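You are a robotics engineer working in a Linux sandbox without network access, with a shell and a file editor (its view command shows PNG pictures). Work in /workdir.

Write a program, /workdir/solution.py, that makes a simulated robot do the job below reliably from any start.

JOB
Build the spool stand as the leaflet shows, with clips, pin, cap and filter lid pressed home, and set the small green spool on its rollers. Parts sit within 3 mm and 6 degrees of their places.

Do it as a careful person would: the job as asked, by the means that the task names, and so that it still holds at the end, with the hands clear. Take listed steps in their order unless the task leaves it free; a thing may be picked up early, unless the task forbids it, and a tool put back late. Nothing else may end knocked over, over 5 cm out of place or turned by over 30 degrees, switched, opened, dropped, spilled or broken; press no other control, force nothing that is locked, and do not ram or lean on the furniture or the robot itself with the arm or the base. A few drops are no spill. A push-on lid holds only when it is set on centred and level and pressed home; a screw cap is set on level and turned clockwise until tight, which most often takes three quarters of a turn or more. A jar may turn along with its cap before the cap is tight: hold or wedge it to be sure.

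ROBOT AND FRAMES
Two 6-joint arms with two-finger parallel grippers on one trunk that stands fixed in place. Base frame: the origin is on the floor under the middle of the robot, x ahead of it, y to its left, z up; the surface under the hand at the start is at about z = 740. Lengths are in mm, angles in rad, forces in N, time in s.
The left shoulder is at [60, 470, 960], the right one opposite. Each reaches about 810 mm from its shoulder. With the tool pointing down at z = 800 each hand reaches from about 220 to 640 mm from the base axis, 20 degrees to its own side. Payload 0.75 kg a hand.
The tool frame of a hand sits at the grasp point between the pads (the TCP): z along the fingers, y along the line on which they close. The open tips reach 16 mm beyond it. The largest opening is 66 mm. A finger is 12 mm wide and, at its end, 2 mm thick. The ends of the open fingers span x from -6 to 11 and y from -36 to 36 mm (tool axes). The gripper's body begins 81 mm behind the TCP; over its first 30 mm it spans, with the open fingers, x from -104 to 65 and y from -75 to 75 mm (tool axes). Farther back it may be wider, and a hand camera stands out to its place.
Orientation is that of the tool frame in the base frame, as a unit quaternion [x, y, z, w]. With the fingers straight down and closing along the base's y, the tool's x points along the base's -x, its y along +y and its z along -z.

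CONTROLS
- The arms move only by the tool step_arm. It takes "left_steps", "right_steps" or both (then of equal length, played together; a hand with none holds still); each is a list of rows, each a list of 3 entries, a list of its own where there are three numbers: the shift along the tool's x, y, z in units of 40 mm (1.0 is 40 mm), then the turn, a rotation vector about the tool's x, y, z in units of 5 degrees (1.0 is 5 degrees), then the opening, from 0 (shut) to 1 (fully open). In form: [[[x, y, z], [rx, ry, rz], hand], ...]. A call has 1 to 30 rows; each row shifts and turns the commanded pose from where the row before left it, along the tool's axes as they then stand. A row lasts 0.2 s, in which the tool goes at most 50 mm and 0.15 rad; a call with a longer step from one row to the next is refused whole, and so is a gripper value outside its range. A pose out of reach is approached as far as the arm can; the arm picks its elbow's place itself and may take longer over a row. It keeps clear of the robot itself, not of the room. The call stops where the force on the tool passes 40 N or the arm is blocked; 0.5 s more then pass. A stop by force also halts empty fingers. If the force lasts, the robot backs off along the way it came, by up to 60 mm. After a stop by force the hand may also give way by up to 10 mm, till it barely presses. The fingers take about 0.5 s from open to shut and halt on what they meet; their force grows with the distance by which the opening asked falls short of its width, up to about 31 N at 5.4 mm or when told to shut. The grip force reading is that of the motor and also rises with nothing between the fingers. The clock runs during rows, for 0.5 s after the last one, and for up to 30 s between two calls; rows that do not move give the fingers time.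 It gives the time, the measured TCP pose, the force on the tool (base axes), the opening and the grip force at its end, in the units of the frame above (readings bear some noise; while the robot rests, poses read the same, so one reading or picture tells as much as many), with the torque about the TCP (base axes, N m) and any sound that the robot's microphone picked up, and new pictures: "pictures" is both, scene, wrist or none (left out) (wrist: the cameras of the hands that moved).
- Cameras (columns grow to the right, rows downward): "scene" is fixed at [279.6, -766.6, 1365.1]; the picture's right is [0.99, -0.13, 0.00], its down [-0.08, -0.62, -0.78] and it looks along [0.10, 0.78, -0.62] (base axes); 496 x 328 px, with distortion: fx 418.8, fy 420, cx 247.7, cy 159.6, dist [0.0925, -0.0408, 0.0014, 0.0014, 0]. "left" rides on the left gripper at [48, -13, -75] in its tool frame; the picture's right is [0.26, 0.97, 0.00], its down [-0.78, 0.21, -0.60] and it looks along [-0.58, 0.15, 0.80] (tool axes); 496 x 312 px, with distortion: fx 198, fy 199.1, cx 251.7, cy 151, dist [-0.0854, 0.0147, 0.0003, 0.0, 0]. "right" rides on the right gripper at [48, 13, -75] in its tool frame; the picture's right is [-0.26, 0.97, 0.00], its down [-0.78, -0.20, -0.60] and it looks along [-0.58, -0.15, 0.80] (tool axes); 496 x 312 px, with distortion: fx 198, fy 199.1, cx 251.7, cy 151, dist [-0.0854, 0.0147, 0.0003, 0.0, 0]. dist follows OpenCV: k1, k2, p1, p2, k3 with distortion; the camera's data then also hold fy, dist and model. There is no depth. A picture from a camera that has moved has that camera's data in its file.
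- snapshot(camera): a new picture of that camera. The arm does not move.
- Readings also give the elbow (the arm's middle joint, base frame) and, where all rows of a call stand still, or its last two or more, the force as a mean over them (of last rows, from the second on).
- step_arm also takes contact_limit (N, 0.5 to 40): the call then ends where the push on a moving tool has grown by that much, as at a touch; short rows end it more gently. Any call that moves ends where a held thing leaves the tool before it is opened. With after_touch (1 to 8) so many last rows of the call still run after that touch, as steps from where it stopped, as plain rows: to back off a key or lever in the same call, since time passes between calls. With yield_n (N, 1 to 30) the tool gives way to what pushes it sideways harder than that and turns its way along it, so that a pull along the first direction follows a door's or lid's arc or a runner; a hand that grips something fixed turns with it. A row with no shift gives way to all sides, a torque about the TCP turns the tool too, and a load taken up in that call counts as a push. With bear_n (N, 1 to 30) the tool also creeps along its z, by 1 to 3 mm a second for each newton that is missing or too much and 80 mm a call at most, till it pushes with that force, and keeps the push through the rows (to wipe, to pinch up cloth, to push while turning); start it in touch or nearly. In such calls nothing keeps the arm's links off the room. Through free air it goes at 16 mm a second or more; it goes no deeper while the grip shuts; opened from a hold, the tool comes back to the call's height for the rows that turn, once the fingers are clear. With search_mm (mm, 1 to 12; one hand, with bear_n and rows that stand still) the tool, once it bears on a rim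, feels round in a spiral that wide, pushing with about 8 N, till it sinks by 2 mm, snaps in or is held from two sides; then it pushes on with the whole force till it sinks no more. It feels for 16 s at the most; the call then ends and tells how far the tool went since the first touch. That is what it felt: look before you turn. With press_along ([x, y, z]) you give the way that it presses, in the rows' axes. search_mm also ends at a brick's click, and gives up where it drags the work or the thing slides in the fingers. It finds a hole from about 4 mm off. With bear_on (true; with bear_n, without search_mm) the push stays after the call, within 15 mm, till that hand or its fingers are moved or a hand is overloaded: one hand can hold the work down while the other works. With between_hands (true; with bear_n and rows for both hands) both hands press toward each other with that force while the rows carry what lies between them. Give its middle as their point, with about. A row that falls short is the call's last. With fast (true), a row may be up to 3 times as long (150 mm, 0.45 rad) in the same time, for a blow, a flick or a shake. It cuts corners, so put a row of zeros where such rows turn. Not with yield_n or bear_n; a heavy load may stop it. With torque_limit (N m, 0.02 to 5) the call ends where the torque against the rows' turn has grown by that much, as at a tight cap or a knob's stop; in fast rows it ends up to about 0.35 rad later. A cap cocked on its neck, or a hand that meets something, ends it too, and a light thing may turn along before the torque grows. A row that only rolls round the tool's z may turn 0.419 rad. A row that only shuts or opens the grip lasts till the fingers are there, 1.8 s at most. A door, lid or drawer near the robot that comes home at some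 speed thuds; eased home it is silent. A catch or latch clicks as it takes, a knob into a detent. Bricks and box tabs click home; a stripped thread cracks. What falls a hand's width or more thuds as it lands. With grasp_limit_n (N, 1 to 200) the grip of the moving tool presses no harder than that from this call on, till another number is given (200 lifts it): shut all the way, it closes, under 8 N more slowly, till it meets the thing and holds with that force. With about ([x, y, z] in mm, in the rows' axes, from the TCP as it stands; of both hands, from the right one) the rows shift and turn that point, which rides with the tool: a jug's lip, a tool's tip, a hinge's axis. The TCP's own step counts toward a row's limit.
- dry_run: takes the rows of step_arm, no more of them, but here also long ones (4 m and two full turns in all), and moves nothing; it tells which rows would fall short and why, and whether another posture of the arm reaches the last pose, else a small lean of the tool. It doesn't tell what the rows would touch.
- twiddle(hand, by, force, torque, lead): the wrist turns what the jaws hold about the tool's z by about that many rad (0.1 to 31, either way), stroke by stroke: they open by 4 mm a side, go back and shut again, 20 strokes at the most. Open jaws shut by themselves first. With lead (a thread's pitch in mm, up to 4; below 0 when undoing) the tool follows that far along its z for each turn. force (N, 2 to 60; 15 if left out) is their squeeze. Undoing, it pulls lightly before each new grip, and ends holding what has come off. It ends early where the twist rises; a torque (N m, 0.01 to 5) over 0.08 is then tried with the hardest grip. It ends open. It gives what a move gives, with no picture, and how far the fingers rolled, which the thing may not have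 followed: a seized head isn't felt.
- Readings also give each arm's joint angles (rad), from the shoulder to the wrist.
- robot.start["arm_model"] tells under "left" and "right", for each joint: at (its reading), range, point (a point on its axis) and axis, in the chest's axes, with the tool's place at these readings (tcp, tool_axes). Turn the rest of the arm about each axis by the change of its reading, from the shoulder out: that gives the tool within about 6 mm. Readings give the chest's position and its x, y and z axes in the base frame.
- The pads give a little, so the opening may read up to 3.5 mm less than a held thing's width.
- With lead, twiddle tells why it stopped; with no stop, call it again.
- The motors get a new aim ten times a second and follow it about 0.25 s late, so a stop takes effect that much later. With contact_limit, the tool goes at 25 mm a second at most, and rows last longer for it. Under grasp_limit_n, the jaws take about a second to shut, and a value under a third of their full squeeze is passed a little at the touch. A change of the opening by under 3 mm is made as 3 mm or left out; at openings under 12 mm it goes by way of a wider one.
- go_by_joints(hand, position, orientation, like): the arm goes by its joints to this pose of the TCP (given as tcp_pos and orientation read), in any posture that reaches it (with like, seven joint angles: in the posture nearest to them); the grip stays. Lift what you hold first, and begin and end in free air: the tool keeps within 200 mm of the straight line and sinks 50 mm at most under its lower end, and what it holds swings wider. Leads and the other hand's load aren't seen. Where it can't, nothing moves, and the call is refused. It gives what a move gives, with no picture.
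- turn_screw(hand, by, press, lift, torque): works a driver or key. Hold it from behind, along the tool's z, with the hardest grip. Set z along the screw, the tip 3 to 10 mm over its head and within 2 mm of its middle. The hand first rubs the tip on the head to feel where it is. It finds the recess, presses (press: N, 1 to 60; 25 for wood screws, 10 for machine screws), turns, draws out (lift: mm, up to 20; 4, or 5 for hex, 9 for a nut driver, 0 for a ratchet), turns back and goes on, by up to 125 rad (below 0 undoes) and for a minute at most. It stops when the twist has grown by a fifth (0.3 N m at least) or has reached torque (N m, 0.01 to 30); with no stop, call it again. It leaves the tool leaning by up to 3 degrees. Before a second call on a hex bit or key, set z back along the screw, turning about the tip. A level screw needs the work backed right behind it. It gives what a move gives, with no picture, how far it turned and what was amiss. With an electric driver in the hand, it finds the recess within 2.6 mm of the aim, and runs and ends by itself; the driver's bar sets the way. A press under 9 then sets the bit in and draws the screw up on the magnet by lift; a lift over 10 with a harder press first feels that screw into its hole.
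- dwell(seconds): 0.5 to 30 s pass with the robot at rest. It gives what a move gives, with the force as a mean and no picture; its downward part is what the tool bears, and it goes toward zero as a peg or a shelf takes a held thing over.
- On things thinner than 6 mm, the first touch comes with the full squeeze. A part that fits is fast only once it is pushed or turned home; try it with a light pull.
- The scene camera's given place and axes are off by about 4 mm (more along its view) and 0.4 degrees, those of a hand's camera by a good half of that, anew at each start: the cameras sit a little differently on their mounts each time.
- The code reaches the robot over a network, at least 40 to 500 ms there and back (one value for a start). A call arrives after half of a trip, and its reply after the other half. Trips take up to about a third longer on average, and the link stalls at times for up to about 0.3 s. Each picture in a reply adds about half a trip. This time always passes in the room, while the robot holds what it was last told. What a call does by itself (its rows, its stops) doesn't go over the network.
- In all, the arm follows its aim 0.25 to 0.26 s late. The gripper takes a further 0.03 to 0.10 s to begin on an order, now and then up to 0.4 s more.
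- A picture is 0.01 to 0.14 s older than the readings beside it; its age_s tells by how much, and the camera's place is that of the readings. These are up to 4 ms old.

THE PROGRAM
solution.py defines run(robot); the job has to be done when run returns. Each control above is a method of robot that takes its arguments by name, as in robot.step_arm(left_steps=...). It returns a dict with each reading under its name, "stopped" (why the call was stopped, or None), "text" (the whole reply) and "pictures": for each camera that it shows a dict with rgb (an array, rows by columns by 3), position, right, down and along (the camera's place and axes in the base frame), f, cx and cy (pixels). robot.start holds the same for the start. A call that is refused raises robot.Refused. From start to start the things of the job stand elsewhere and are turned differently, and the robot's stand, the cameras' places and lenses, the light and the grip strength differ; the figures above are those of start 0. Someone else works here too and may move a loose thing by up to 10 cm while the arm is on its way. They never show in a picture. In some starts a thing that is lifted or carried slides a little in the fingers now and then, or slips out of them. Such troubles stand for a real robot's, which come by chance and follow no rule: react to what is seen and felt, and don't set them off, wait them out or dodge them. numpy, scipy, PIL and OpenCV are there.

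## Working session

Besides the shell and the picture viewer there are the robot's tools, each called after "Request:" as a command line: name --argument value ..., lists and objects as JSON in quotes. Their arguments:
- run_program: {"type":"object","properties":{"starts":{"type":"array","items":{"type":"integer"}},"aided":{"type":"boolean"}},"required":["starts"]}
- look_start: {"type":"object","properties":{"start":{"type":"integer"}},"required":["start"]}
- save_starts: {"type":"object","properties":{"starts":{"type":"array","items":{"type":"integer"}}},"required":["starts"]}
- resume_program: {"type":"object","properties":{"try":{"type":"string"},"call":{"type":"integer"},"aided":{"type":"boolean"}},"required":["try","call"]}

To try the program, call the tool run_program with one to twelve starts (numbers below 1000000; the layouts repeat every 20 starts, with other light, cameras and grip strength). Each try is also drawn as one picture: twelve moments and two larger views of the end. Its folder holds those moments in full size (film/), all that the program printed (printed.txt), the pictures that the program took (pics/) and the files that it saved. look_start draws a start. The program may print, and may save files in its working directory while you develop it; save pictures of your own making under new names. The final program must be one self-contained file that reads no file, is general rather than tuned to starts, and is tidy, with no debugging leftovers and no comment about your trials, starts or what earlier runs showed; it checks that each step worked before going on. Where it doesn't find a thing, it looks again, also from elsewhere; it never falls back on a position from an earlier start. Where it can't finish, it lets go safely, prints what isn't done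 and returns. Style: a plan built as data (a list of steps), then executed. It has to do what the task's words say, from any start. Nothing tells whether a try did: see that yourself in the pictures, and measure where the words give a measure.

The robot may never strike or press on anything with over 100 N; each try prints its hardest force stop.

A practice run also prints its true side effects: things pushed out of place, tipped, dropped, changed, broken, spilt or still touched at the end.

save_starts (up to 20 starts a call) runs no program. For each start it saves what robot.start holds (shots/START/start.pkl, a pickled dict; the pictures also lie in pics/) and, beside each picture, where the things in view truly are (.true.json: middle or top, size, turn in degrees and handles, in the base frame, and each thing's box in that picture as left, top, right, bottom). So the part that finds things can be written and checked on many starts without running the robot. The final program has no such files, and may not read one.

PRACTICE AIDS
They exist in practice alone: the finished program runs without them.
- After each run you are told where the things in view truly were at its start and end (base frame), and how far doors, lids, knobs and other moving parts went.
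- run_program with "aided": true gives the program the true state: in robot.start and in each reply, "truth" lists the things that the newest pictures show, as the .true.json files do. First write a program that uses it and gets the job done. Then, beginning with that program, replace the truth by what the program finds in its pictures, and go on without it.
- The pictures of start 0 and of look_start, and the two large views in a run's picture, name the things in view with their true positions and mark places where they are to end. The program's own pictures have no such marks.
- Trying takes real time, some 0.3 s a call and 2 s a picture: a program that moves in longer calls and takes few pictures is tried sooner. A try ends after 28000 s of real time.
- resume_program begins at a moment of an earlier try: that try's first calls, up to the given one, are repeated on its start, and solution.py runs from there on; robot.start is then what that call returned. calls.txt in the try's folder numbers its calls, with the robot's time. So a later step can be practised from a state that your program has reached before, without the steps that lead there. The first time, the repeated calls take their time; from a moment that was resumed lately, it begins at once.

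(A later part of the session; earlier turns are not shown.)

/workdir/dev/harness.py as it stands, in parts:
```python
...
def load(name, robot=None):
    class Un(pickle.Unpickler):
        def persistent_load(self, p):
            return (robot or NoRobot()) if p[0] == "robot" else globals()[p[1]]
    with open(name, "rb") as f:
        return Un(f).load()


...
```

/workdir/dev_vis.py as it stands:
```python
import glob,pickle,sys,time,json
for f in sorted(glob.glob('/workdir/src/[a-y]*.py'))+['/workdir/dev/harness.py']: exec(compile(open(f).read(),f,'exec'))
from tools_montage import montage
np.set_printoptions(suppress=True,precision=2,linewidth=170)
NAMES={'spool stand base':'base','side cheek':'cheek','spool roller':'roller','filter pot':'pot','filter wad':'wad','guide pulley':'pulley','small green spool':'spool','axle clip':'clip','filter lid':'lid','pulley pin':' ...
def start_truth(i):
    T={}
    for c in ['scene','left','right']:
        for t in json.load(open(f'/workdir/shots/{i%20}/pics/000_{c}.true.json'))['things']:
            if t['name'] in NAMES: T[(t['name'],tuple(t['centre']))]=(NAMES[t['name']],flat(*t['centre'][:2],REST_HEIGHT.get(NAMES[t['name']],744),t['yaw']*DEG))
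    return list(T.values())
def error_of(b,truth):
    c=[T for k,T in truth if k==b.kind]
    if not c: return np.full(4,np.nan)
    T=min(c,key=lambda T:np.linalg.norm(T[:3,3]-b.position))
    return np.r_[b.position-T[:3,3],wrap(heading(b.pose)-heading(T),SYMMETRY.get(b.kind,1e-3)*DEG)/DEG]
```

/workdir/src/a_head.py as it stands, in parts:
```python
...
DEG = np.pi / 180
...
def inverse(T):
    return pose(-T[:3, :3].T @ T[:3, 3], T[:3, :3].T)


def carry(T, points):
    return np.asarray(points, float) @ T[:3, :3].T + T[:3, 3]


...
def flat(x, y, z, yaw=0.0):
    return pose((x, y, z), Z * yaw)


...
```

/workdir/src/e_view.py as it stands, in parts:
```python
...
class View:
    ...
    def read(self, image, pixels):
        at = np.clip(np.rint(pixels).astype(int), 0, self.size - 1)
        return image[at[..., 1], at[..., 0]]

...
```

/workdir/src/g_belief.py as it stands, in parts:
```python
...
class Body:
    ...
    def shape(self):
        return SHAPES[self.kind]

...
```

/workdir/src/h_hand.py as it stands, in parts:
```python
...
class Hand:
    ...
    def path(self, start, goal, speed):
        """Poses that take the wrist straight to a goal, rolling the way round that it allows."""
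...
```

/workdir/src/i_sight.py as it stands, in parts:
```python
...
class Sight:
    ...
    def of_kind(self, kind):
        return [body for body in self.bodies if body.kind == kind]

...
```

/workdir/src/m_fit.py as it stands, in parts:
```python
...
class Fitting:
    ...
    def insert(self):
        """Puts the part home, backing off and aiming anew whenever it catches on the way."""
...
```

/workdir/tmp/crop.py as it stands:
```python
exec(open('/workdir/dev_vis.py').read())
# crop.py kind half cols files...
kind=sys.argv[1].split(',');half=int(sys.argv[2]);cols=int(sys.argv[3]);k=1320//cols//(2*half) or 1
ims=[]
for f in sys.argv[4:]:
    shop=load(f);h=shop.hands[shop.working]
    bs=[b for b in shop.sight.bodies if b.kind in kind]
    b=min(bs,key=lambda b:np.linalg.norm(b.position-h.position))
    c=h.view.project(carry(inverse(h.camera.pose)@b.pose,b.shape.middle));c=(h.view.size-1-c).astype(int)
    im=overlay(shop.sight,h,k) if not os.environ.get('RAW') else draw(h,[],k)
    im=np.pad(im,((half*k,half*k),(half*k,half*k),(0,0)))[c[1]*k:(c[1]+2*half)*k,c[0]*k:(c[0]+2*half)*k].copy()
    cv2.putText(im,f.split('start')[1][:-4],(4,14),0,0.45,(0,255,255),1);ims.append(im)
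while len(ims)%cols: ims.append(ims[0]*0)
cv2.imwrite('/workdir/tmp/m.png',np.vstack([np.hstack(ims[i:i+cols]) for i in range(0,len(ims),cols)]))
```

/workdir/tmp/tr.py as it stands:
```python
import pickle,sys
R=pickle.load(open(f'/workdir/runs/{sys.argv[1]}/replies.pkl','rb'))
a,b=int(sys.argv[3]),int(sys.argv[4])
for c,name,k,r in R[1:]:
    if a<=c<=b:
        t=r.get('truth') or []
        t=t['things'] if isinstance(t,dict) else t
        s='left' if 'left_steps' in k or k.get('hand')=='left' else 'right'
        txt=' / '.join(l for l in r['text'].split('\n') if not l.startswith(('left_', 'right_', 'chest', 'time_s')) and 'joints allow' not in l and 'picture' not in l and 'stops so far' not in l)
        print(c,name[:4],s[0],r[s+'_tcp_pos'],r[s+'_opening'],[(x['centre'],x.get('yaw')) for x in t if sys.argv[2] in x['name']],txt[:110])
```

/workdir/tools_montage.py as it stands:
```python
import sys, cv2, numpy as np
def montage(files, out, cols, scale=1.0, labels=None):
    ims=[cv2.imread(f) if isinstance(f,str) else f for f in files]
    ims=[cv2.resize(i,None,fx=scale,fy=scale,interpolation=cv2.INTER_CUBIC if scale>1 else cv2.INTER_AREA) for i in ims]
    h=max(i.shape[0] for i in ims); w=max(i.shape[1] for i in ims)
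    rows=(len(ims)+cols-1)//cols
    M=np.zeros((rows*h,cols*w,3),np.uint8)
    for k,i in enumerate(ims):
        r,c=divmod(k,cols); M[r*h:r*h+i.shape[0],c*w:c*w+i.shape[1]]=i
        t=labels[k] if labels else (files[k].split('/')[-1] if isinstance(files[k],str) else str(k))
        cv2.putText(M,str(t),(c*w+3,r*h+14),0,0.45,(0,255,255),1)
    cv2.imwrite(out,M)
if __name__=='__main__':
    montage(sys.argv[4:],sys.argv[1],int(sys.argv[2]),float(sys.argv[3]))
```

```bash
cd /workdir && grep -vE '^\s*$' runs/036_start76/printed.txt | sed -n '/^321 ==/,/^350/p' | cut -c1-200; python3 tmp/tr.py 036_start76 green 322 345 | cut -c1-220;  python3 tmp/tr.py 036_start76 base 322 345 | cut -c1-120 | grep '(' | head
```

```text
321 == spool on the rollers left price 8 lean 5/5
323 hover True 0.97 [-0.8 1.2 2.9 | -0.0 0.0 0.0]
324 around True 0.99 [-0.0 -1.8 -1.8 | -0.1 0.3 -0.5]
326 shut 44.8 25.2 True 0.95 [-0.1 -0.9 1.0 | 0.1 0.1 0.3]
328 base unseen 0.00
329 watch True -32 0.89 
330 seat 0.00 [3.2 2.1 41.2 | 0.9 -0.5 -0.3]
330 load 0.93 [-0.9 0.1 -0.8 | -0.6 0.8 -0.2]
331 seat 0.00 [0.6 0.2 20.3 | -0.4 -0.1 -0.0]
336 try 2.5 [0.1 -6.4 10.0 | -1.3 -0.6 -0.2] [-6.7  3.6 27.1] 
337 seat 0.88 [2.9 17.0 11.4 | 3.2 1.6 10.2]
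337 load 0.60 [-3.4 0.3 -7.1 | -1.3 0.0 0.4]
338 seat 0.00 [-5.2 1.9 23.4 | 1.5 1.1 0.4]
338 load 0.85 [-1.0 0.6 -9.2 | -3.5 -3.2 -0.5]
339 seat 0.00 [2.0 -2.6 13.6 | -0.4 0.1 -0.1]
344 try 2.5 [2.0 -2.0 10.7 | -0.6 -0.4 -0.3] [ 2.4 -0.2 26.8] 
345 seat 0.00 [-3.4 6.7 9.8 | 2.8 1.5 0.1]
345 load 0.62 [1.9 0.7 -10.3 | -2.0 3.6 0.0]
346 seat 0.00 [1.5 -0.0 30.1 | 0.8 0.5 0.4]
346 load 0.80 [1.8 0.6 -10.3 | -1.8 3.7 0.1]
347 seat 0.00 [-3.6 -1.7 21.8 | -0.6 -0.6 -0.3]
352 try 2.5 [7.3 -3.5 15.6 | -1.5 -1.4 0.4] [ 11.3 -12.   26.9] 
353 seat 0.00 [-9.9 6.3 26.0 | 2.3 1.6 -0.8]
353 load 0.52 [5.3 0.6 -13.2 | -1.1 12.9 -0.3]
354 seat 0.00 [-3.8 5.1 14.9 | 2.2 1.5 0.1]
354 load 0.84 [2.2 0.4 -12.1 | 1.1 4.1 -0.2]
355 seat 0.00 [-4.1 0.9 14.2 | 0.4 0.1 -0.2]
360 try 2.5 [-1.3 -2.4 13.2 | -0.9 -0.5 -0.7] [-6.4  6.  22.6] 
361 seat 0.00 [6.2 6.8 28.9 | 0.8 0.3 1.2]
361 load 0.83 [3.5 0.1 -12.8 | 1.6 3.5 -0.0]
362 seat 0.00 [-4.1 -2.3 13.9 | 0.3 0.0 -0.3]
367 try 2.5 [3.0 -3.6 8.3 | -1.0 -0.5 0.1] [-4.6  3.1 23.5] 
368 seat 0.00 [1.5 0.3 29.4 | 0.5 0.2 0.9]
368 load 0.00 [3.5 0.1 -12.8 | 1.6 3.5 -0.0]
369 seat 0.00 [1.7 1.3 9.4 | 0.1 0.2 0.6]
371 try 2.5 [1.8 -0.3 6.4 | -0.4 -0.3 -0.8] [-4.8  4.  21.1] 
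372 seat 0.00 [0.9 1.6 30.6 | 0.8 0.3 -0.3]
372 load 0.00 [3.5 0.1 -12.8 | 1.6 3.5 -0.0]
373 seat 0.00 [0.9 1.6 8.9 | 0.3 0.1 0.4]
377 try 2.5 [1.3 -0.5 6.3 | -0.2 -0.3 -0.1] [-3.5  5.6 18.7] 
378 seat 0.00 [-1.2 0.2 33.7 | 0.4 0.4 -0.2]
378 load 0.00 [3.5 0.1 -12.8 | 1.6 3.5 -0.0]
379 seat 1.00 [8.7 -3.3 9.7 | -0.5 -0.2 1.2]
384 try 2.5 [0.7 -2.5 4.2 | -0.3 -0.1 -0.2] [-6.6  8.8 12.8] 
385 try 2.5 [0.5 -2.2 4.1 | -0.3 -0.0 0.1] [-0.9 -2.3 16.4] 
386 seat 0.95 [1.6 4.5 39.1 | 0.6 0.4 0.8]
386 load 0.91 [5.6 0.3 -20.4 | 3.3 8.8 -1.4]
387 seat 0.00 [-2.5 0.6 14.1 | -0.2 0.3 -0.0]
392 try 2.5 [-0.2 -3.5 9.0 | -1.0 -0.9 -0.4] [-8.2  8.4 20.7] 
393 seat 0.00 [1.5 4.5 26.2 | 1.7 0.5 0.5]
393 load 0.91 [7.0 0.1 -25.1 | 4.3 5.5 -1.4]
394 seat 0.85 [-5.3 -5.0 14.0 | 0.7 0.4 3.9]
399 try 2.5 [-3.7 -7.3 11.3 | -1.1 -0.6 -0.6] [-12.5  11.2  27.6] 
400 seat 0.00 [8.4 7.3 27.5 | 1.2 0.3 1.1]
400 load 0.94 [6.3 0.0 -25.0 | 3.7 3.3 -1.7]
401 seat 0.00 [3.4 -0.7 8.1 | 0.2 -1.0 -0.6]
406 try 2.5 [2.9 -0.2 8.4 | -0.7 -0.7 -0.0] [ 12.4 -16.8   2.8] 
407 seat 0.00 [-5.0 4.3 23.3 | 1.4 1.3 0.2]
407 load 0.60 [9.0 0.0 -25.6 | 3.0 15.3 -2.3]
408 seat 0.00 [-3.4 6.5 18.4 | 1.5 1.3 0.5]
408 load 0.60 [8.9 0.0 -25.6 | 2.9 11.6 -2.5]
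409 seat 0.00 [-2.4 2.6 10.8 | 0.5 0.2 -0.1]
414 try 2.5 [1.2 -1.5 7.8 | -0.6 -0.6 -0.1] [0.5 2.1 8.4] 
415 seat 0.00 [-8.8 -2.0 47.7 | -0.7 0.3 -0.3]
415 load 0.63 [9.3 0.1 -26.0 | 2.9 13.3 -2.7]
416 seat 0.00 [2.4 -0.3 8.1 | 0.7 1.0 0.9]
421 try 2.5 [5.0 -5.0 5.8 | -0.7 -1.0 -0.5] [-5.4  9.9  7.6] 
422 seat 0.00 [-1.4 -1.6 36.4 | 0.2 0.4 -0.1]
422 load 0.67 [10.3 0.2 -27.9 | 3.1 20.6 -3.3]
423 seat 0.00 [-0.2 1.4 15.7 | -0.0 -0.1 0.5]
428 try 2.5 [2.4 -5.0 12.8 | -1.4 -0.9 -0.3] [-2.5 -0.6 21.9] 
spool on the rollers, attempt 1: the part does not go home
434 == spool on the rollers left price 6 lean 5/5
435 hover True 0.97 [0.4 -3.9 1.1 | 1.0 -0.3 2.5]
436 around True 0.97 [0.2 2.7 -1.1 | -3.4 -1.3 0.2]
441 shut 44.8 24.7 True 0.94 [0.2 -1.3 0.9 | 0.7 0.8 0.1]
443 base unseen 0.00
444 watch True -32 0.83 
446 seat 0.00 [-0.5 4.7 25.4 | 1.2 0.8 0.3]
446 load 0.82 [-0.7 -0.2 -0.4 | 0.0 1.1 -0.1]
447 seat 0.00 [0.8 1.5 20.9 | -0.2 -0.2 0.0]
452 try 2.5 [-0.1 -7.8 13.6 | -1.6 -1.2 -0.5] [-0.2 -7.7 28.8] 
453 seat 0.00 [-2.4 7.0 17.8 | 2.1 1.7 0.1]
453 load 0.51 [-2.6 -0.2 -2.2 | -0.4 0.1 -0.1]
454 seat 0.00 [3.1 2.7 17.0 | 0.1 -0.3 0.2]
459 try 2.5 [4.2 -2.4 12.1 | -1.0 -1.1 -0.1] [ 4.6 -2.2 30.9] 
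460 seat 0.00 [-9.1 2.6 15.4 | 1.9 2.0 -0.1]
460 load 0.51 [0.9 -0.2 -4.1 | -0.2 6.4 -0.4]
461 seat 0.00 [-5.1 3.5 14.6 | 2.1 1.5 0.3]
461 load 0.51 [1.0 -0.2 -4.8 | -0.4 6.6 -0.5]
462 seat 0.00 [-2.2 1.4 17.4 | -0.2 0.1 0.1]
467 try 2.5 [-0.4 -3.6 12.5 | -1.0 -0.6 -0.3] [-10.    9.4  22. ] 
468 seat 0.00 [-2.5 3.4 27.5 | 1.0 1.0 0.2]
468 load 0.55 [2.3 -0.1 -5.0 | -0.7 8.8 -0.5]
469 seat 0.00 [-1.7 2.0 13.0 | 0.3 0.1 -0.5]
474 try 2.5 [0.7 -3.1 7.8 | -0.8 -0.5 -0.2] [-3.  -0.4 25.5] 
475 seat 0.00 [1.2 5.4 24.9 | 0.8 1.5 0.6]
475 load 0.52 [3.9 -0.0 -10.2 | -0.5 10.2 -1.0]
476 seat 0.00 [-3.2 -1.4 12.3 | 0.3 0.3 -0.3]
481 try 2.5 [0.2 -5.0 7.3 | -0.7 -0.5 -0.4] [-4.5 -2.4 24.4] 
482 seat 0.00 [6.5 6.6 25.0 | 1.1 1.1 1.0]
482 load 0.00 [3.9 -0.0 -10.2 | -0.5 10.2 -1.0]
483 seat 0.00 [-4.3 0.9 8.8 | 0.8 0.2 -0.3]
488 try 2.5 [0.5 -2.0 6.6 | -0.4 -0.5 -0.4] [-6.   0.2 22.2] 
489 seat 0.00 [2.4 6.7 32.2 | 0.3 1.1 0.9]
489 load 0.00 [3.9 -0.0 -10.2 | -0.5 10.2 -1.0]
490 seat 0.00 [-0.2 0.6 5.8 | 1.1 0.0 -0.5]
495 try 2.5 [-0.5 -3.6 5.7 | -0.1 -0.6 -0.6] [-0.5 -2.5 16.9] 
496 seat 0.00 [1.0 3.0 36.2 | 0.3 0.7 0.5]
496 load 0.00 [3.9 -0.0 -10.2 | -0.5 10.2 -1.0]
497 seat 0.00 [-0.9 -1.5 5.9 | 0.9 0.0 -0.4]
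502 try 2.5 [1.1 -1.8 5.8 | -0.1 -0.3 -0.0] [-11.6  15.2  12.2] 
503 seat 0.00 [-0.1 -0.3 36.8 | 0.1 0.4 0.5]
503 load 0.52 [5.8 -0.0 -17.8 | 0.4 11.4 -1.4]
504 seat 0.00 [-4.0 -2.5 11.9 | 0.5 -0.0 -0.6]
509 try 2.5 [-1.8 -4.4 11.5 | -0.9 -0.9 -0.3] [-10.7   5.9  24. ] 
510 seat 0.00 [6.7 9.4 29.1 | 1.2 0.5 0.8]
510 load 0.51 [6.3 -0.0 -19.6 | 0.4 11.3 -1.1]
511 seat 0.00 [1.0 -1.3 13.6 | 0.7 -0.7 -0.2]
516 try 2.5 [-2.3 -3.5 0.1 | -0.4 0.3 0.0] [ 0.2 -6.9 24.3] 
519 left True 0.57 [-3.1 6.4 9.8 | 12.7 0.1 1.0] 
spool on the rollers, attempt 2: the part stands proud of its place
519 == spool on the rollers right price 10 lean 0/0
523 spot False
524 hover False 0.00 [-0.0 -0.0 -0.0 | -0.0 0.0 0.0]
524 forget spool [385.4   6.9 862.2]
spool on the rollers, attempt 3: the part is not as it was
554 found holder [ 526.7 -173.1  744. ] 0.67 0.59
spool on the rollers, attempt 4: the part is nowhere to be seen
Giving up: the part is nowhere to be seen. Not done: spool on the rollers.
.
322 step r [332.0, -369.7, 1007.3] 28.0 [([518.0, 345.0, 814.0], -73.0)] 
323 step l [517.2, 342.0, 901.3] 65.8 [([518.0, 345.0, 814.0], -73.0)] 
324 step l [518.0, 344.0, 861.2] 65.8 [([518.0, 345.0, 814.0], -73.0)] 
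325 step l [516.9, 343.0, 858.2] 65.8 [([518.0, 345.0, 814.0], -73.0)] 
326 step l [517.3, 342.9, 858.4] 44.8 [([517.0, 345.0, 814.0], -73.0)] 
327 step l [516.7, 343.0, 881.6] 44.8 [([516.0, 345.0, 837.0], -74.0)] 
328 step l [392.9, -3.9, 936.3] 44.8 [([393.0, 2.0, 894.0], -19.0)] 
329 step r [488.1, -180.8, 943.0] 66.1 [([393.0, 3.0, 892.0], -18.0)] 
330 step r [332.4, -371.9, 1005.9] 66.1 [([393.0, 4.0, 891.0], -18.0)] 
331 step l [390.9, -4.3, 915.3] 44.8 [([390.0, 1.0, 873.0], -18.0)] 
332 step l [389.5, -8.7, 912.5] 45.5 [([389.0, -2.0, 871.0], -18.0)] 
333 step l [389.2, -10.4, 911.0] 45.8 [([389.0, -3.0, 871.0], -18.0)] 
334 step l [389.2, -10.5, 910.7] 45.8 [([389.0, -3.0, 870.0], -18.0)] 
335 step l [389.2, -8.4, 910.4] 46.2 [([389.0, -1.0, 871.0], -18.0)] 
336 step l [390.0, -10.1, 905.1] 46.2 [([389.0, -3.0, 870.0], -18.0)] 
337 step l [391.9, 4.9, 906.1] 45.8 [([391.0, 14.0, 872.0], -16.0)] 
338 step l [381.9, -8.2, 911.4] 45.8 [([381.0, 0.0, 878.0], -26.0)] 
339 step l [392.9, -12.5, 898.8] 44.8 [([386.0, -7.0, 867.0], -30.0)] 
340 step l [390.5, -10.0, 897.9] 44.8 [([384.0, -4.0, 866.0], -30.0)] 
341 step l [391.1, -11.0, 897.4] 44.8 [([384.0, -5.0, 866.0], -30.0)] 
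342 step l [391.7, -10.7, 896.7] 44.8 [([384.0, -5.0, 866.0], -30.0)] 
343 step l [392.1, -10.7, 896.5] 44.8 [([384.0, -5.0, 866.0], -30.0)] 
344 step l [392.6, -11.7, 896.0] 45.1 [([384.0, -6.0, 865.0], -30.0)] 
345 step l [388.6, -5.0, 894.6] 44.8 [([380.0, 3.0, 864.0], -30.0)] 
322 step r [332.0, -369.7, 1007.3] 28.0 [([435.0, -15.0, 750.0], -18.0)] 
323 step l [517.2, 342.0, 901.3] 65.8 [([435.0, -15.0, 750.0], -18.0)] 
324 step l [518.0, 344.0, 861.2] 65.8 [([435.0, -15.0, 750.0], -18.0)] 
325 step l [516.9, 343.0, 858.2] 65.8 [([435.0, -15.0, 750.0], -18.0)] 
326 step l [517.3, 342.9, 858.4] 44.8 [([435.0, -15.0, 750.0], -18.0)] 
327 step l [516.7, 343.0, 881.6] 44.8 [([435.0, -15.0, 750.0], -18.0)] 
328 step l [392.9, -3.9, 936.3] 44.8 [([435.0, -15.0, 750.0], -18.0)] 
329 step r [488.1, -180.8, 943.0] 66.1 [([435.0, -15.0, 750.0], -18.0)] 
330 step r [332.4, -371.9, 1005.9] 66.1 [([435.0, -15.0, 750.0], -18.0)] 
331 step l [390.9, -4.3, 915.3] 44.8 [([435.0, -15.0, 750.0], -18.0)] 
```

```bash
cd /workdir && ls runs/036_start76/film | head -20; python3 - <<'E'
import pickle
R=pickle.load(open('runs/036_start76/replies.pkl','rb'))
for c,n,k,r in R[1:]:
    if c in (320,321,329,332,333,336):
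        print(c, [(t['name'][-8:],t['centre'],t['yaw'],t['tilt']) for t in r['truth'] if 'clip' in t['name'] or 'spool' in t['name'] and 'tray' not in t['name'] or 'cheek' in t['name']])
        print('   ',[l for l in r['text'].split('\n') if not l.startswith(('right_','chest','left_joint','time'))])
E
python3 -c "
import cv2,numpy as np
a=[cv2.imread('/workdir/runs/036_start76/'+f) for f in ('v0329_watch.jpg','v0331_spool_seat.jpg')]
cv2.imwrite('/workdir/tmp/m.png',np.vstack(a))"
```

```text
00_0s.png
01_47s.png
02_98s.png
03_151s.png
04_213s.png
05_295s.png
06_464s.png
07_654s.png
08_808s.png
09_945s.png
10_1163s.png
11_1347s.png
320 [('and base', [435.0, -15.0, 750.0], -18.0, 0), ('de cheek', [379.0, -32.0, 772.0], -18.0, 0), ('l roller', [353.0, 10.0, 780.0], -18.0, 90), ('de cheek', [400.0, 32.0, 772.0], 162.0, 0), ('l roller', [426.0, -12.0, 780.0], 162.0, 90), ('en spool', [518.0, 345.0, 814.0], -73.0, 1), ('xle clip', [364.0, 44.0, 798.0], -18.0, 0), ('xle clip', [415.0, -44.0, 798.0], 160.0, 0), ('xle clip', [343.0, -21.0, 798.0], 163.0, 0), ('xle clip', [436.0, 21.0, 798.0], -18.0, 0)]
    ['left_tcp_pos: [335.4, 378.7, 1005.7]', 'left_orientation: [-0.013, 0.999, 0.017, 0.025]', 'left_contact_force: [0.1, 0.5, -0.3]', 'left_mean force: [0.09, 0.15, -0.11]', 'left_torque: [-0.01, 0.01, 0.01]', 'left_opening: 33.9', 'left_finger_force: 0.1', 'left_elbow: [50.1, 474.0, 1266.0]', "right joints allow a turn about the tool's z of: [2.967, -2.967]"]
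321 [('and base', [435.0, -15.0, 750.0], -18.0, 0), ('de cheek', [379.0, -32.0, 772.0], -18.0, 0), ('l roller', [353.0, 10.0, 780.0], -18.0, 90), ('de cheek', [400.0, 32.0, 772.0], 162.0, 0), ('l roller', [426.0, -12.0, 780.0], 162.0, 90), ('en spool', [518.0, 345.0, 814.0], -73.0, 1), ('xle clip', [364.0, 44.0, 798.0], -18.0, 0), ('xle clip', [415.0, -44.0, 798.0], 160.0, 0), ('xle clip', [343.0, -21.0, 798.0], 163.0, 0), ('xle clip', [436.0, 21.0, 798.0], -18.0, 0)]
    ['left_tcp_pos: [335.4, 378.7, 1005.7]', 'left_orientation: [-0.013, 0.999, 0.017, 0.025]', 'left_contact_force: [-0.7, 0.1, 0.8]', 'left_torque: [0.03, 0.0, -0.02]', 'left_opening: 33.9', 'left_finger_force: 0.0', 'left_elbow: [50.1, 474.0, 1266.0]', "right joints allow a turn about the tool's z of: [2.967, -2.967]"]
329 [('and base', [435.0, -15.0, 750.0], -18.0, 0), ('de cheek', [379.0, -32.0, 772.0], -18.0, 0), ('l roller', [353.0, 10.0, 780.0], -18.0, 90), ('de cheek', [400.0, 32.0, 772.0], 162.0, 0), ('l roller', [426.0, -12.0, 780.0], 162.0, 90), ('en spool', [393.0, 3.0, 892.0], -18.0, 1), ('xle clip', [364.0, 44.0, 798.0], -18.0, 0), ('xle clip', [415.0, -44.0, 798.0], 160.0, 0), ('xle clip', [343.0, -21.0, 798.0], 163.0, 0), ('xle clip', [436.0, 21.0, 798.0], -18.0, 0)]
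    ['left_tcp_pos: [393.0, -3.5, 934.7]', 'left_orientation: [0.147, 0.987, 0.003, 0.067]', 'left_contact_force: [3.0, -4.5, -0.3]', 'left_torque: [0.1, 0.07, -0.04]', 'left_opening: 44.8', 'left_finger_force: 25.0', 'left_elbow: [203.0, 250.1, 1117.9]', "right joints allow a turn about the tool's z of: [4.712, -1.222]"]
332 [('and base', [435.0, -15.0, 750.0], -18.0, 0), ('de cheek', [379.0, -32.0, 772.0], -18.0, 0), ('l roller', [353.0, 10.0, 780.0], -18.0, 90), ('de cheek', [400.0, 31.0, 772.0], 162.0, 4), ('l roller', [425.0, -13.0, 780.0], 162.0, 90), ('en spool', [389.0, -2.0, 871.0], -18.0, 3), ('xle clip', [363.0, 41.0, 798.0], -18.0, 4), ('xle clip', [415.0, -44.0, 798.0], 160.0, 0), ('xle clip', [343.0, -21.0, 798.0], 163.0, 0), ('xle clip', [435.0, 18.0, 798.0], -18.0, 4)]
    ['left_tcp_pos: [389.5, -8.7, 912.5]', 'left_orientation: [0.146, 0.986, -0.016, 0.08]', 'left_contact_force: [-6.3, 8.5, 15.2]', 'left_torque: [0.62, 0.15, -0.06]', 'left_opening: 45.5', 'left_finger_force: 25.2', 'left_elbow: [197.9, 254.0, 1127.7]', "left joints allow a turn about the tool's z of: [3.665, -2.269]"]
333 [('and base', [435.0, -15.0, 750.0], -18.0, 0), ('de cheek', [379.0, -32.0, 772.0], -18.0, 1), ('l roller', [353.0, 11.0, 780.0], -18.0, 90), ('de cheek', [400.0, 31.0, 772.0], 162.0, 3), ('l roller', [425.0, -13.0, 780.0], 162.0, 90), ('en spool', [389.0, -3.0, 871.0], -18.0, 5), ('xle clip', [363.0, 42.0, 798.0], -18.0, 3), ('xle clip', [415.0, -44.0, 798.0], 160.0, 1), ('xle clip', [343.0, -20.0, 798.0], 163.0, 1), ('xle clip', [436.0, 18.0, 798.0], -18.0, 3)]
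    ['left_tcp_pos: [389.2, -10.4, 911.0]', 'left_orientation: [0.146, 0.986, -0.018, 0.081]', 'left_contact_force: [-8.0, 7.6, 20.3]', 'left_torque: [0.55, 0.03, 0.11]', 'left_opening: 45.8', 'left_finger_force: 24.5', 'left_elbow: [197.8, 254.1, 1127.0]', "left joints allow a turn about the tool's z of: [3.665, -2.269]"]
336 [('and base', [435.0, -15.0, 750.0], -18.0, 0), ('de cheek', [379.0, -32.0, 772.0], -18.0, 0), ('l roller', [353.0, 10.0, 780.0], -18.0, 90), ('de cheek', [400.0, 31.0, 772.0], 162.0, 2), ('l roller', [425.0, -13.0, 780.0], 162.0, 90), ('en spool', [389.0, -3.0, 870.0], -18.0, 5), ('xle clip', [364.0, 42.0, 798.0], -18.0, 3), ('xle clip', [415.0, -44.0, 798.0], 160.0, 0), ('xle clip', [343.0, -21.0, 798.0], 163.0, 0), ('xle clip', [436.0, 19.0, 798.0], -18.0, 3)]
    ['left_tcp_pos: [390.0, -10.1, 905.1]', 'left_orientation: [0.146, 0.986, -0.016, 0.079]', 'left_contact_force: [-6.7, 3.6, 27.1]', 'left_torque: [0.49, 0.03, -0.02]', 'left_opening: 46.2', 'left_finger_force: 24.9', 'left_elbow: [199.0, 253.1, 1125.0]', "left joints allow a turn about the tool's z of: [3.665, -2.269]"]
```

View /workdir/tmp/m.png

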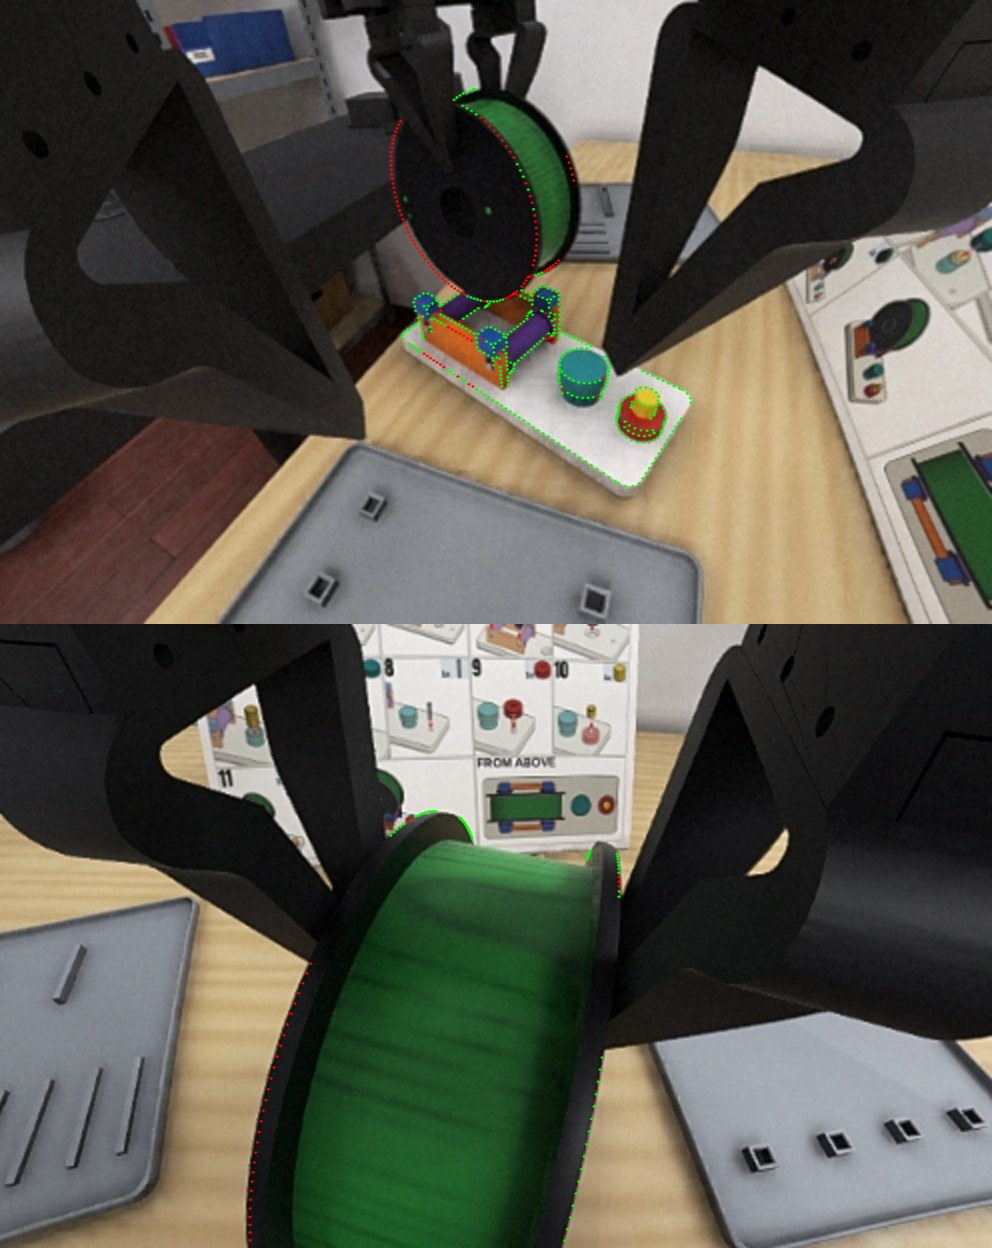

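```bash
cd /workdir && cat > tmp/cmp.py <<'E'
exec(open('/workdir/dev_vis.py').read())
# cmp.py run name files...: estimated vs true place of the nearest part of a kind, in the base's frame
run=sys.argv[1];name=sys.argv[2]
R=pickle.load(open(f'/workdir/runs/{run}/replies.pkl','rb'))
truth={c:r.get('truth') for c,n,k,r in R[1:]}
for pat in sys.argv[3:]:
  for f in sorted(glob.glob(f'/workdir/runs/{run}/v{pat}*.pkl')):
    shop=load(f);c=int(os.path.basename(f)[1:5]);h=shop.hands[shop.working]
    b=min(shop.sight.of_kind(name),key=lambda b:np.linalg.norm(b.position-h.position))
    T=[t for t in truth[c] if NAMES.get(t['name'])==name];B=[t for t in truth[c] if t['name']=='spool stand base']
    mid=carry(b.pose,b.shape.middle)
    t=min(T,key=lambda t:np.linalg.norm(mid-t['centre']))
    s='%s est-true %s'%(os.path.basename(f),mid-t['centre'])
    if B:
        TB=flat(*B[0]['centre'][:2],760,B[0]['yaw']*DEG)
        s+=' base %s rel est %s true %s'%(shop.base.position-TB[:3,3],carry(inverse(shop.base.pose),mid),carry(inverse(TB),t['centre']))
    print(s,'tilt',t['tilt'])
E
python3 tmp/cmp.py 036_start88 clip 015 016 0172; python3 tmp/crop.py clip 55 4 runs/036_start88/v0154_clip_around.pkl runs/036_start88/v0159_clip_shut.pkl runs/036_start88/v0161_clip_load.pkl runs/036_start88/v0162_clip_seat.pkl runs/036_start88/v014*_clip_{around,shut,load}.pkl
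```

```text
v0152_clip_left.pkl est-true [ 7.93 -1.29 -0.36] base [ 8.36 -1.93  0.12] rel est [-10.2   33.86  37.51] true [-9.26 33.68 38.  ] tilt 0
v0153_clip_hover.pkl est-true [ 9.56 -0.8  -0.01] base [ 8.58 -1.86  0.14] rel est [ 130.82 -191.36   -4.13] true [ 129.68 -193.51   -4.  ] tilt 0
v0154_clip_around.pkl est-true [ 9.76 -0.85 -0.11] base [ 8.63 -1.83  0.16] rel est [ 130.94 -191.36   -4.25] true [ 129.68 -193.51   -4.  ] tilt 0
v0159_clip_shut.pkl est-true [ 9.43 -1.2  -1.11] base [ 8.61 -1.85  0.16] rel est [ 132.61 -189.13   -4.25] true [ 131.38 -190.85   -3.  ] tilt 2
v0161_clip_load.pkl est-true [ 7.82 -0.58 -2.94] base [ 8.85 -1.87  0.17] rel est [-86.14 -35.27  78.93] true [-84.75 -35.17  82.  ] tilt 3
v0161_clip_seat.pkl est-true [ 8.42 -1.53 -1.63] base [ 8.85 -1.87  0.17] rel est [-85.08 -35.62  80.24] true [-84.75 -35.17  82.  ] tilt 3
v0162_clip_seat.pkl est-true [ 7.54 -0.91 -2.27] base [ 9.04 -1.87  0.18] rel est [-86.02 -33.02  55.6 ] true [-84.46 -32.36  58.  ] tilt 2
v0167_clip_load.pkl est-true [ 8.33 -0.68 -2.71] base [ 9.15 -1.89  0.18] rel est [-85.89 -35.3   80.15] true [-84.75 -35.17  83.  ] tilt 2
v0167_clip_seat.pkl est-true [ 8.32 -0.73 -2.58] base [ 9.15 -1.88  0.18] rel est [-85.87 -35.35  80.28] true [-84.75 -35.17  83.  ] tilt 2
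v0168_clip_seat.pkl est-true [ 8.29 -0.15 -2.41] base [ 9.34 -1.93  0.19] rel est [-84.92 -33.65  59.44] true [-83.2  -33.92  62.  ] tilt 2
v0172_clip_load.pkl est-true [ 7.51 -0.65 -3.07] base [ 9.37 -1.89  0.19] rel est [-83.93 -36.15  79.77] true [-81.94 -35.47  83.  ] tilt 2
v0172_clip_seat.pkl est-true [ 7.57 -0.67 -2.96] base [ 9.38 -1.89  0.19] rel est [-83.87 -36.14  79.88] true [-81.94 -35.47  83.  ] tilt 2
```

View /workdir/tmp/m.png

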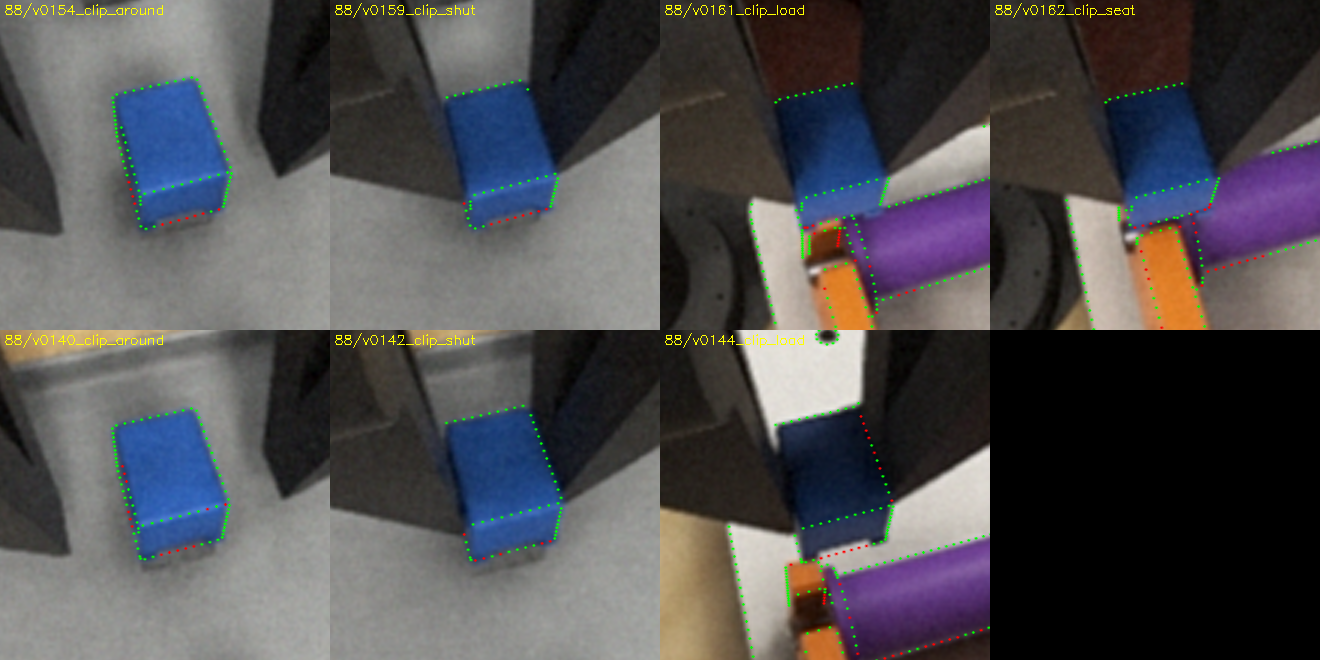

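```bash
cd /workdir && cat > tmp/tries.py <<'E'
import pickle,sys,glob,re,numpy as np
np.set_printoptions(suppress=True,precision=1,linewidth=200)
rows=[]
for d in sorted(glob.glob('/workdir/runs/03[256]*/')):
    try:R=pickle.load(open(d+'replies.pkl','rb'))
    except: continue
    rep={c:r for c,n,k,r in R[1:]}
    cur=None
    for l in open(d+'printed.txt'):
        w=l.split()
        if len(w)>2 and w[1]=='==': cur=w[2];side=w[-5];star='*' in l
        if cur=='clip' and len(w)>2 and w[1]=='try':
            r=rep[int(w[0])];v=[float(x) for x in re.findall(r'-?[\d.]+',l[l.index('['):].split(']')[0])]
            f=[float(x) for x in re.findall(r'-?[\d.]+',l.split('[')[2].split(']')[0])]
            T=r.get('truth') or []
            B=[t for t in T if t['name']=='spool stand base'];C=[t for t in T if t['name']=='axle clip']
            if not B or not C: continue
            c=min(C,key=lambda t:np.linalg.norm(np.subtract(t['centre'],r[side+'_tcp_pos'])))
            a=np.radians(B[0]['yaw']);p=np.subtract(c['centre'],B[0]['centre'])
            x,y=p[0]*np.cos(a)+p[1]*np.sin(a)+47.5,-p[0]*np.sin(a)+p[1]*np.cos(a)
            ex,ey=v[0]*np.cos(a)+v[1]*np.sin(a),-v[0]*np.sin(a)+v[1]*np.cos(a)
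            rows.append((x-38*np.sign(x),(y-34*np.sign(y)),c['centre'][2]-798,ex,ey,v[2],f[2],c['tilt'],star,float(w[2])))
rows=np.array(rows);rows=rows[(np.abs(rows[:,:2])<8).all(1)&(rows[:,7]<6)]
print(len(rows))
print('true h: n, mean|x|, mean|y|, mean Fz, n(F>6)')
for h in range(-2,15):
    m=rows[:,2]==h
    if m.any(): print(h,m.sum(),np.abs(rows[m,:2]).mean(0),'%.1f'%rows[m,6].mean(),(rows[m,6]>6).sum(), np.round(rows[m&(rows[:,6]>6)][:6,:2],1).tolist() if h>5 else '')
e=rows[:,3:6]-rows[:,:3]
print('est-true mean',e.mean(0),'sd',e.std(0),'p95',np.percentile(np.abs(e),95,0))
E
python3 tmp/tries.py; python3 - <<'E'
import pickle,glob,numpy as np,sys
sys.path.insert(0,'/workdir')
F=[]
for d in sorted(glob.glob('/workdir/runs/036*/')):
    L=pickle.load(open(d+'log.pkl','rb'))
    F+=[(l['force'][2],l['pose'][2,3]) for l in L if l['pose'][2,3]>925 and l['pose'][2,3]<990 or 850<l['pose'][2,3]<880]
F=np.array(F);print(len(F),np.percentile(F[:,0],[0.5,2,10,50,90,98,99.5]))
E
```

```text
393
true h: n, mean|x|, mean|y|, mean Fz, n(F>6)
1 34 [0.6 0.7] 4.0 1 
2 26 [0.4 0.8] 3.0 0 
3 30 [0.5 1.2] 3.1 3 
4 24 [0.5 1.2] 2.1 0 
5 42 [0.5 1. ] 2.5 0 
6 31 [0.4 1. ] 2.8 1 [[1.0, 1.9]]
7 46 [0.4 1.3] 3.7 9 [[-0.2, 2.7], [-0.5, 3.7], [-0.5, 3.7], [-0.1, 3.6], [0.7, -2.7], [-0.3, 0.2]]
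8 16 [0.4 0.9] 2.8 1 [[0.1, -0.8]]
9 26 [0.5 1.3] 3.7 4 [[1.0, 1.9], [-0.6, 1.6], [-0.7, 0.1], [0.3, 1.0]]
10 38 [1.3 1.2] 4.9 9 [[-1.0, 2.5], [-0.9, 1.5], [1.0, 1.6], [1.8, 2.3], [1.7, 0.9], [3.1, 0.7]]
11 22 [2.  1.6] 4.2 6 [[-1.9, 2.3], [1.3, 3.1], [3.1, 0.7], [2.9, -0.7], [4.0, 2.7], [3.7, -0.1]]
12 56 [3.4 1.7] 7.7 40 [[4.4, -0.3], [4.0, 1.6], [3.4, 1.7], [-3.5, 3.1], [-3.1, 1.1], [-3.1, 1.1]]
13 1 [0.6 3.7] 2.9 0 []
14 1 [1.  3.7] 1.4 0 []
est-true mean [-0.1  0.  -1. ] sd [1.5 0.7 1.4] p95 [3.1 1.5 3.4]
359 [-8.526  -5.884  -5.2    -1.3     1.2     3.6084  4.    ]
```

```bash
cd /workdir && cat > tmp/zerr.py <<'E'
exec(open('/workdir/dev_vis.py').read())
name=sys.argv[1];out=[]
for d in sorted(glob.glob('/workdir/runs/'+sys.argv[2]+'*/')):
    R=pickle.load(open(d+'replies.pkl','rb'));truth={c:r.get('truth') for c,n,k,r in R[1:]}
    row=None
    for f in sorted(glob.glob(d+f'v*_{name}_*.pkl')):
        tag=f[:-4].split('_')[-1]
        if tag=='around': row={};out.append((d[-9:-1]+os.path.basename(f)[1:5],row))
        if row is None or tag in row or tag not in('around','shut','load'): continue
        shop=load(f);c=int(os.path.basename(f)[1:5]);h=shop.hands[shop.working]
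        b=min(shop.sight.of_kind(name),key=lambda b:np.linalg.norm(b.position-h.position))
        T=[t for t in truth[c] if NAMES.get(t['name'])==name]
        if not T: continue
        mid=carry(b.pose,b.shape.middle);t=min(T,key=lambda t:np.linalg.norm(mid-t['centre']))
        row[tag]=(mid[2]-t['centre'][2],t['centre'][2],t['tilt'],(inverse(h.pose)@b.pose)[:3,3])
A=[]
for n,r in out:
    if len(r)==3:
        A.append([r['around'][0],r['shut'][0],r['load'][0],r['shut'][1],r['shut'][2],r['load'][2],*(r['load'][3]-r['shut'][3])[[0,2]]])
        if abs(A[-1][2])>1.6: print(n,np.array(A[-1]))
A=np.array(A);print(len(A),'mean',A.mean(0),'\nsd',A.std(0))
E
python3 tmp/zerr.py clip 036
```

```text
_start730159 [ -0.1   -0.08  -1.63 756.     0.     1.    -0.21   0.19]
_start740146 [ -0.01  -2.09  -1.8  756.     0.     0.    -0.05   0.11]
_start780133 [ -0.12  -1.26  -2.05 756.     1.     2.    -0.18   0.07]
_start870096 [ -0.02  -1.17  -1.73 756.     0.     1.    -0.16   0.42]
_start870163 [ -0.07  -2.77  -1.99 757.     3.     2.    -1.14   1.25]
_start880154 [ -0.11  -1.11  -2.94 757.     2.     3.    -1.52   1.38]
_start880227 [  2.99   2.97   2.35 753.    90.    91.    -1.55   0.65]
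_start880277 [ -2.15  -3.03  -2.58 756.   102.   102.    -2.17   0.18]
_start880325 [ -3.21  -3.49  -4.67 755.   100.   100.     1.38   0.92]
_start900094 [ -0.06  -1.61  -1.88 756.     0.     0.    -0.32   0.12]
50 mean [ -0.2   -0.42  -0.67 756.1    6.44   7.04   0.04   0.21] 
sd [ 0.76  1.13  1.1   0.61 23.02 22.94  0.62  0.34]
```

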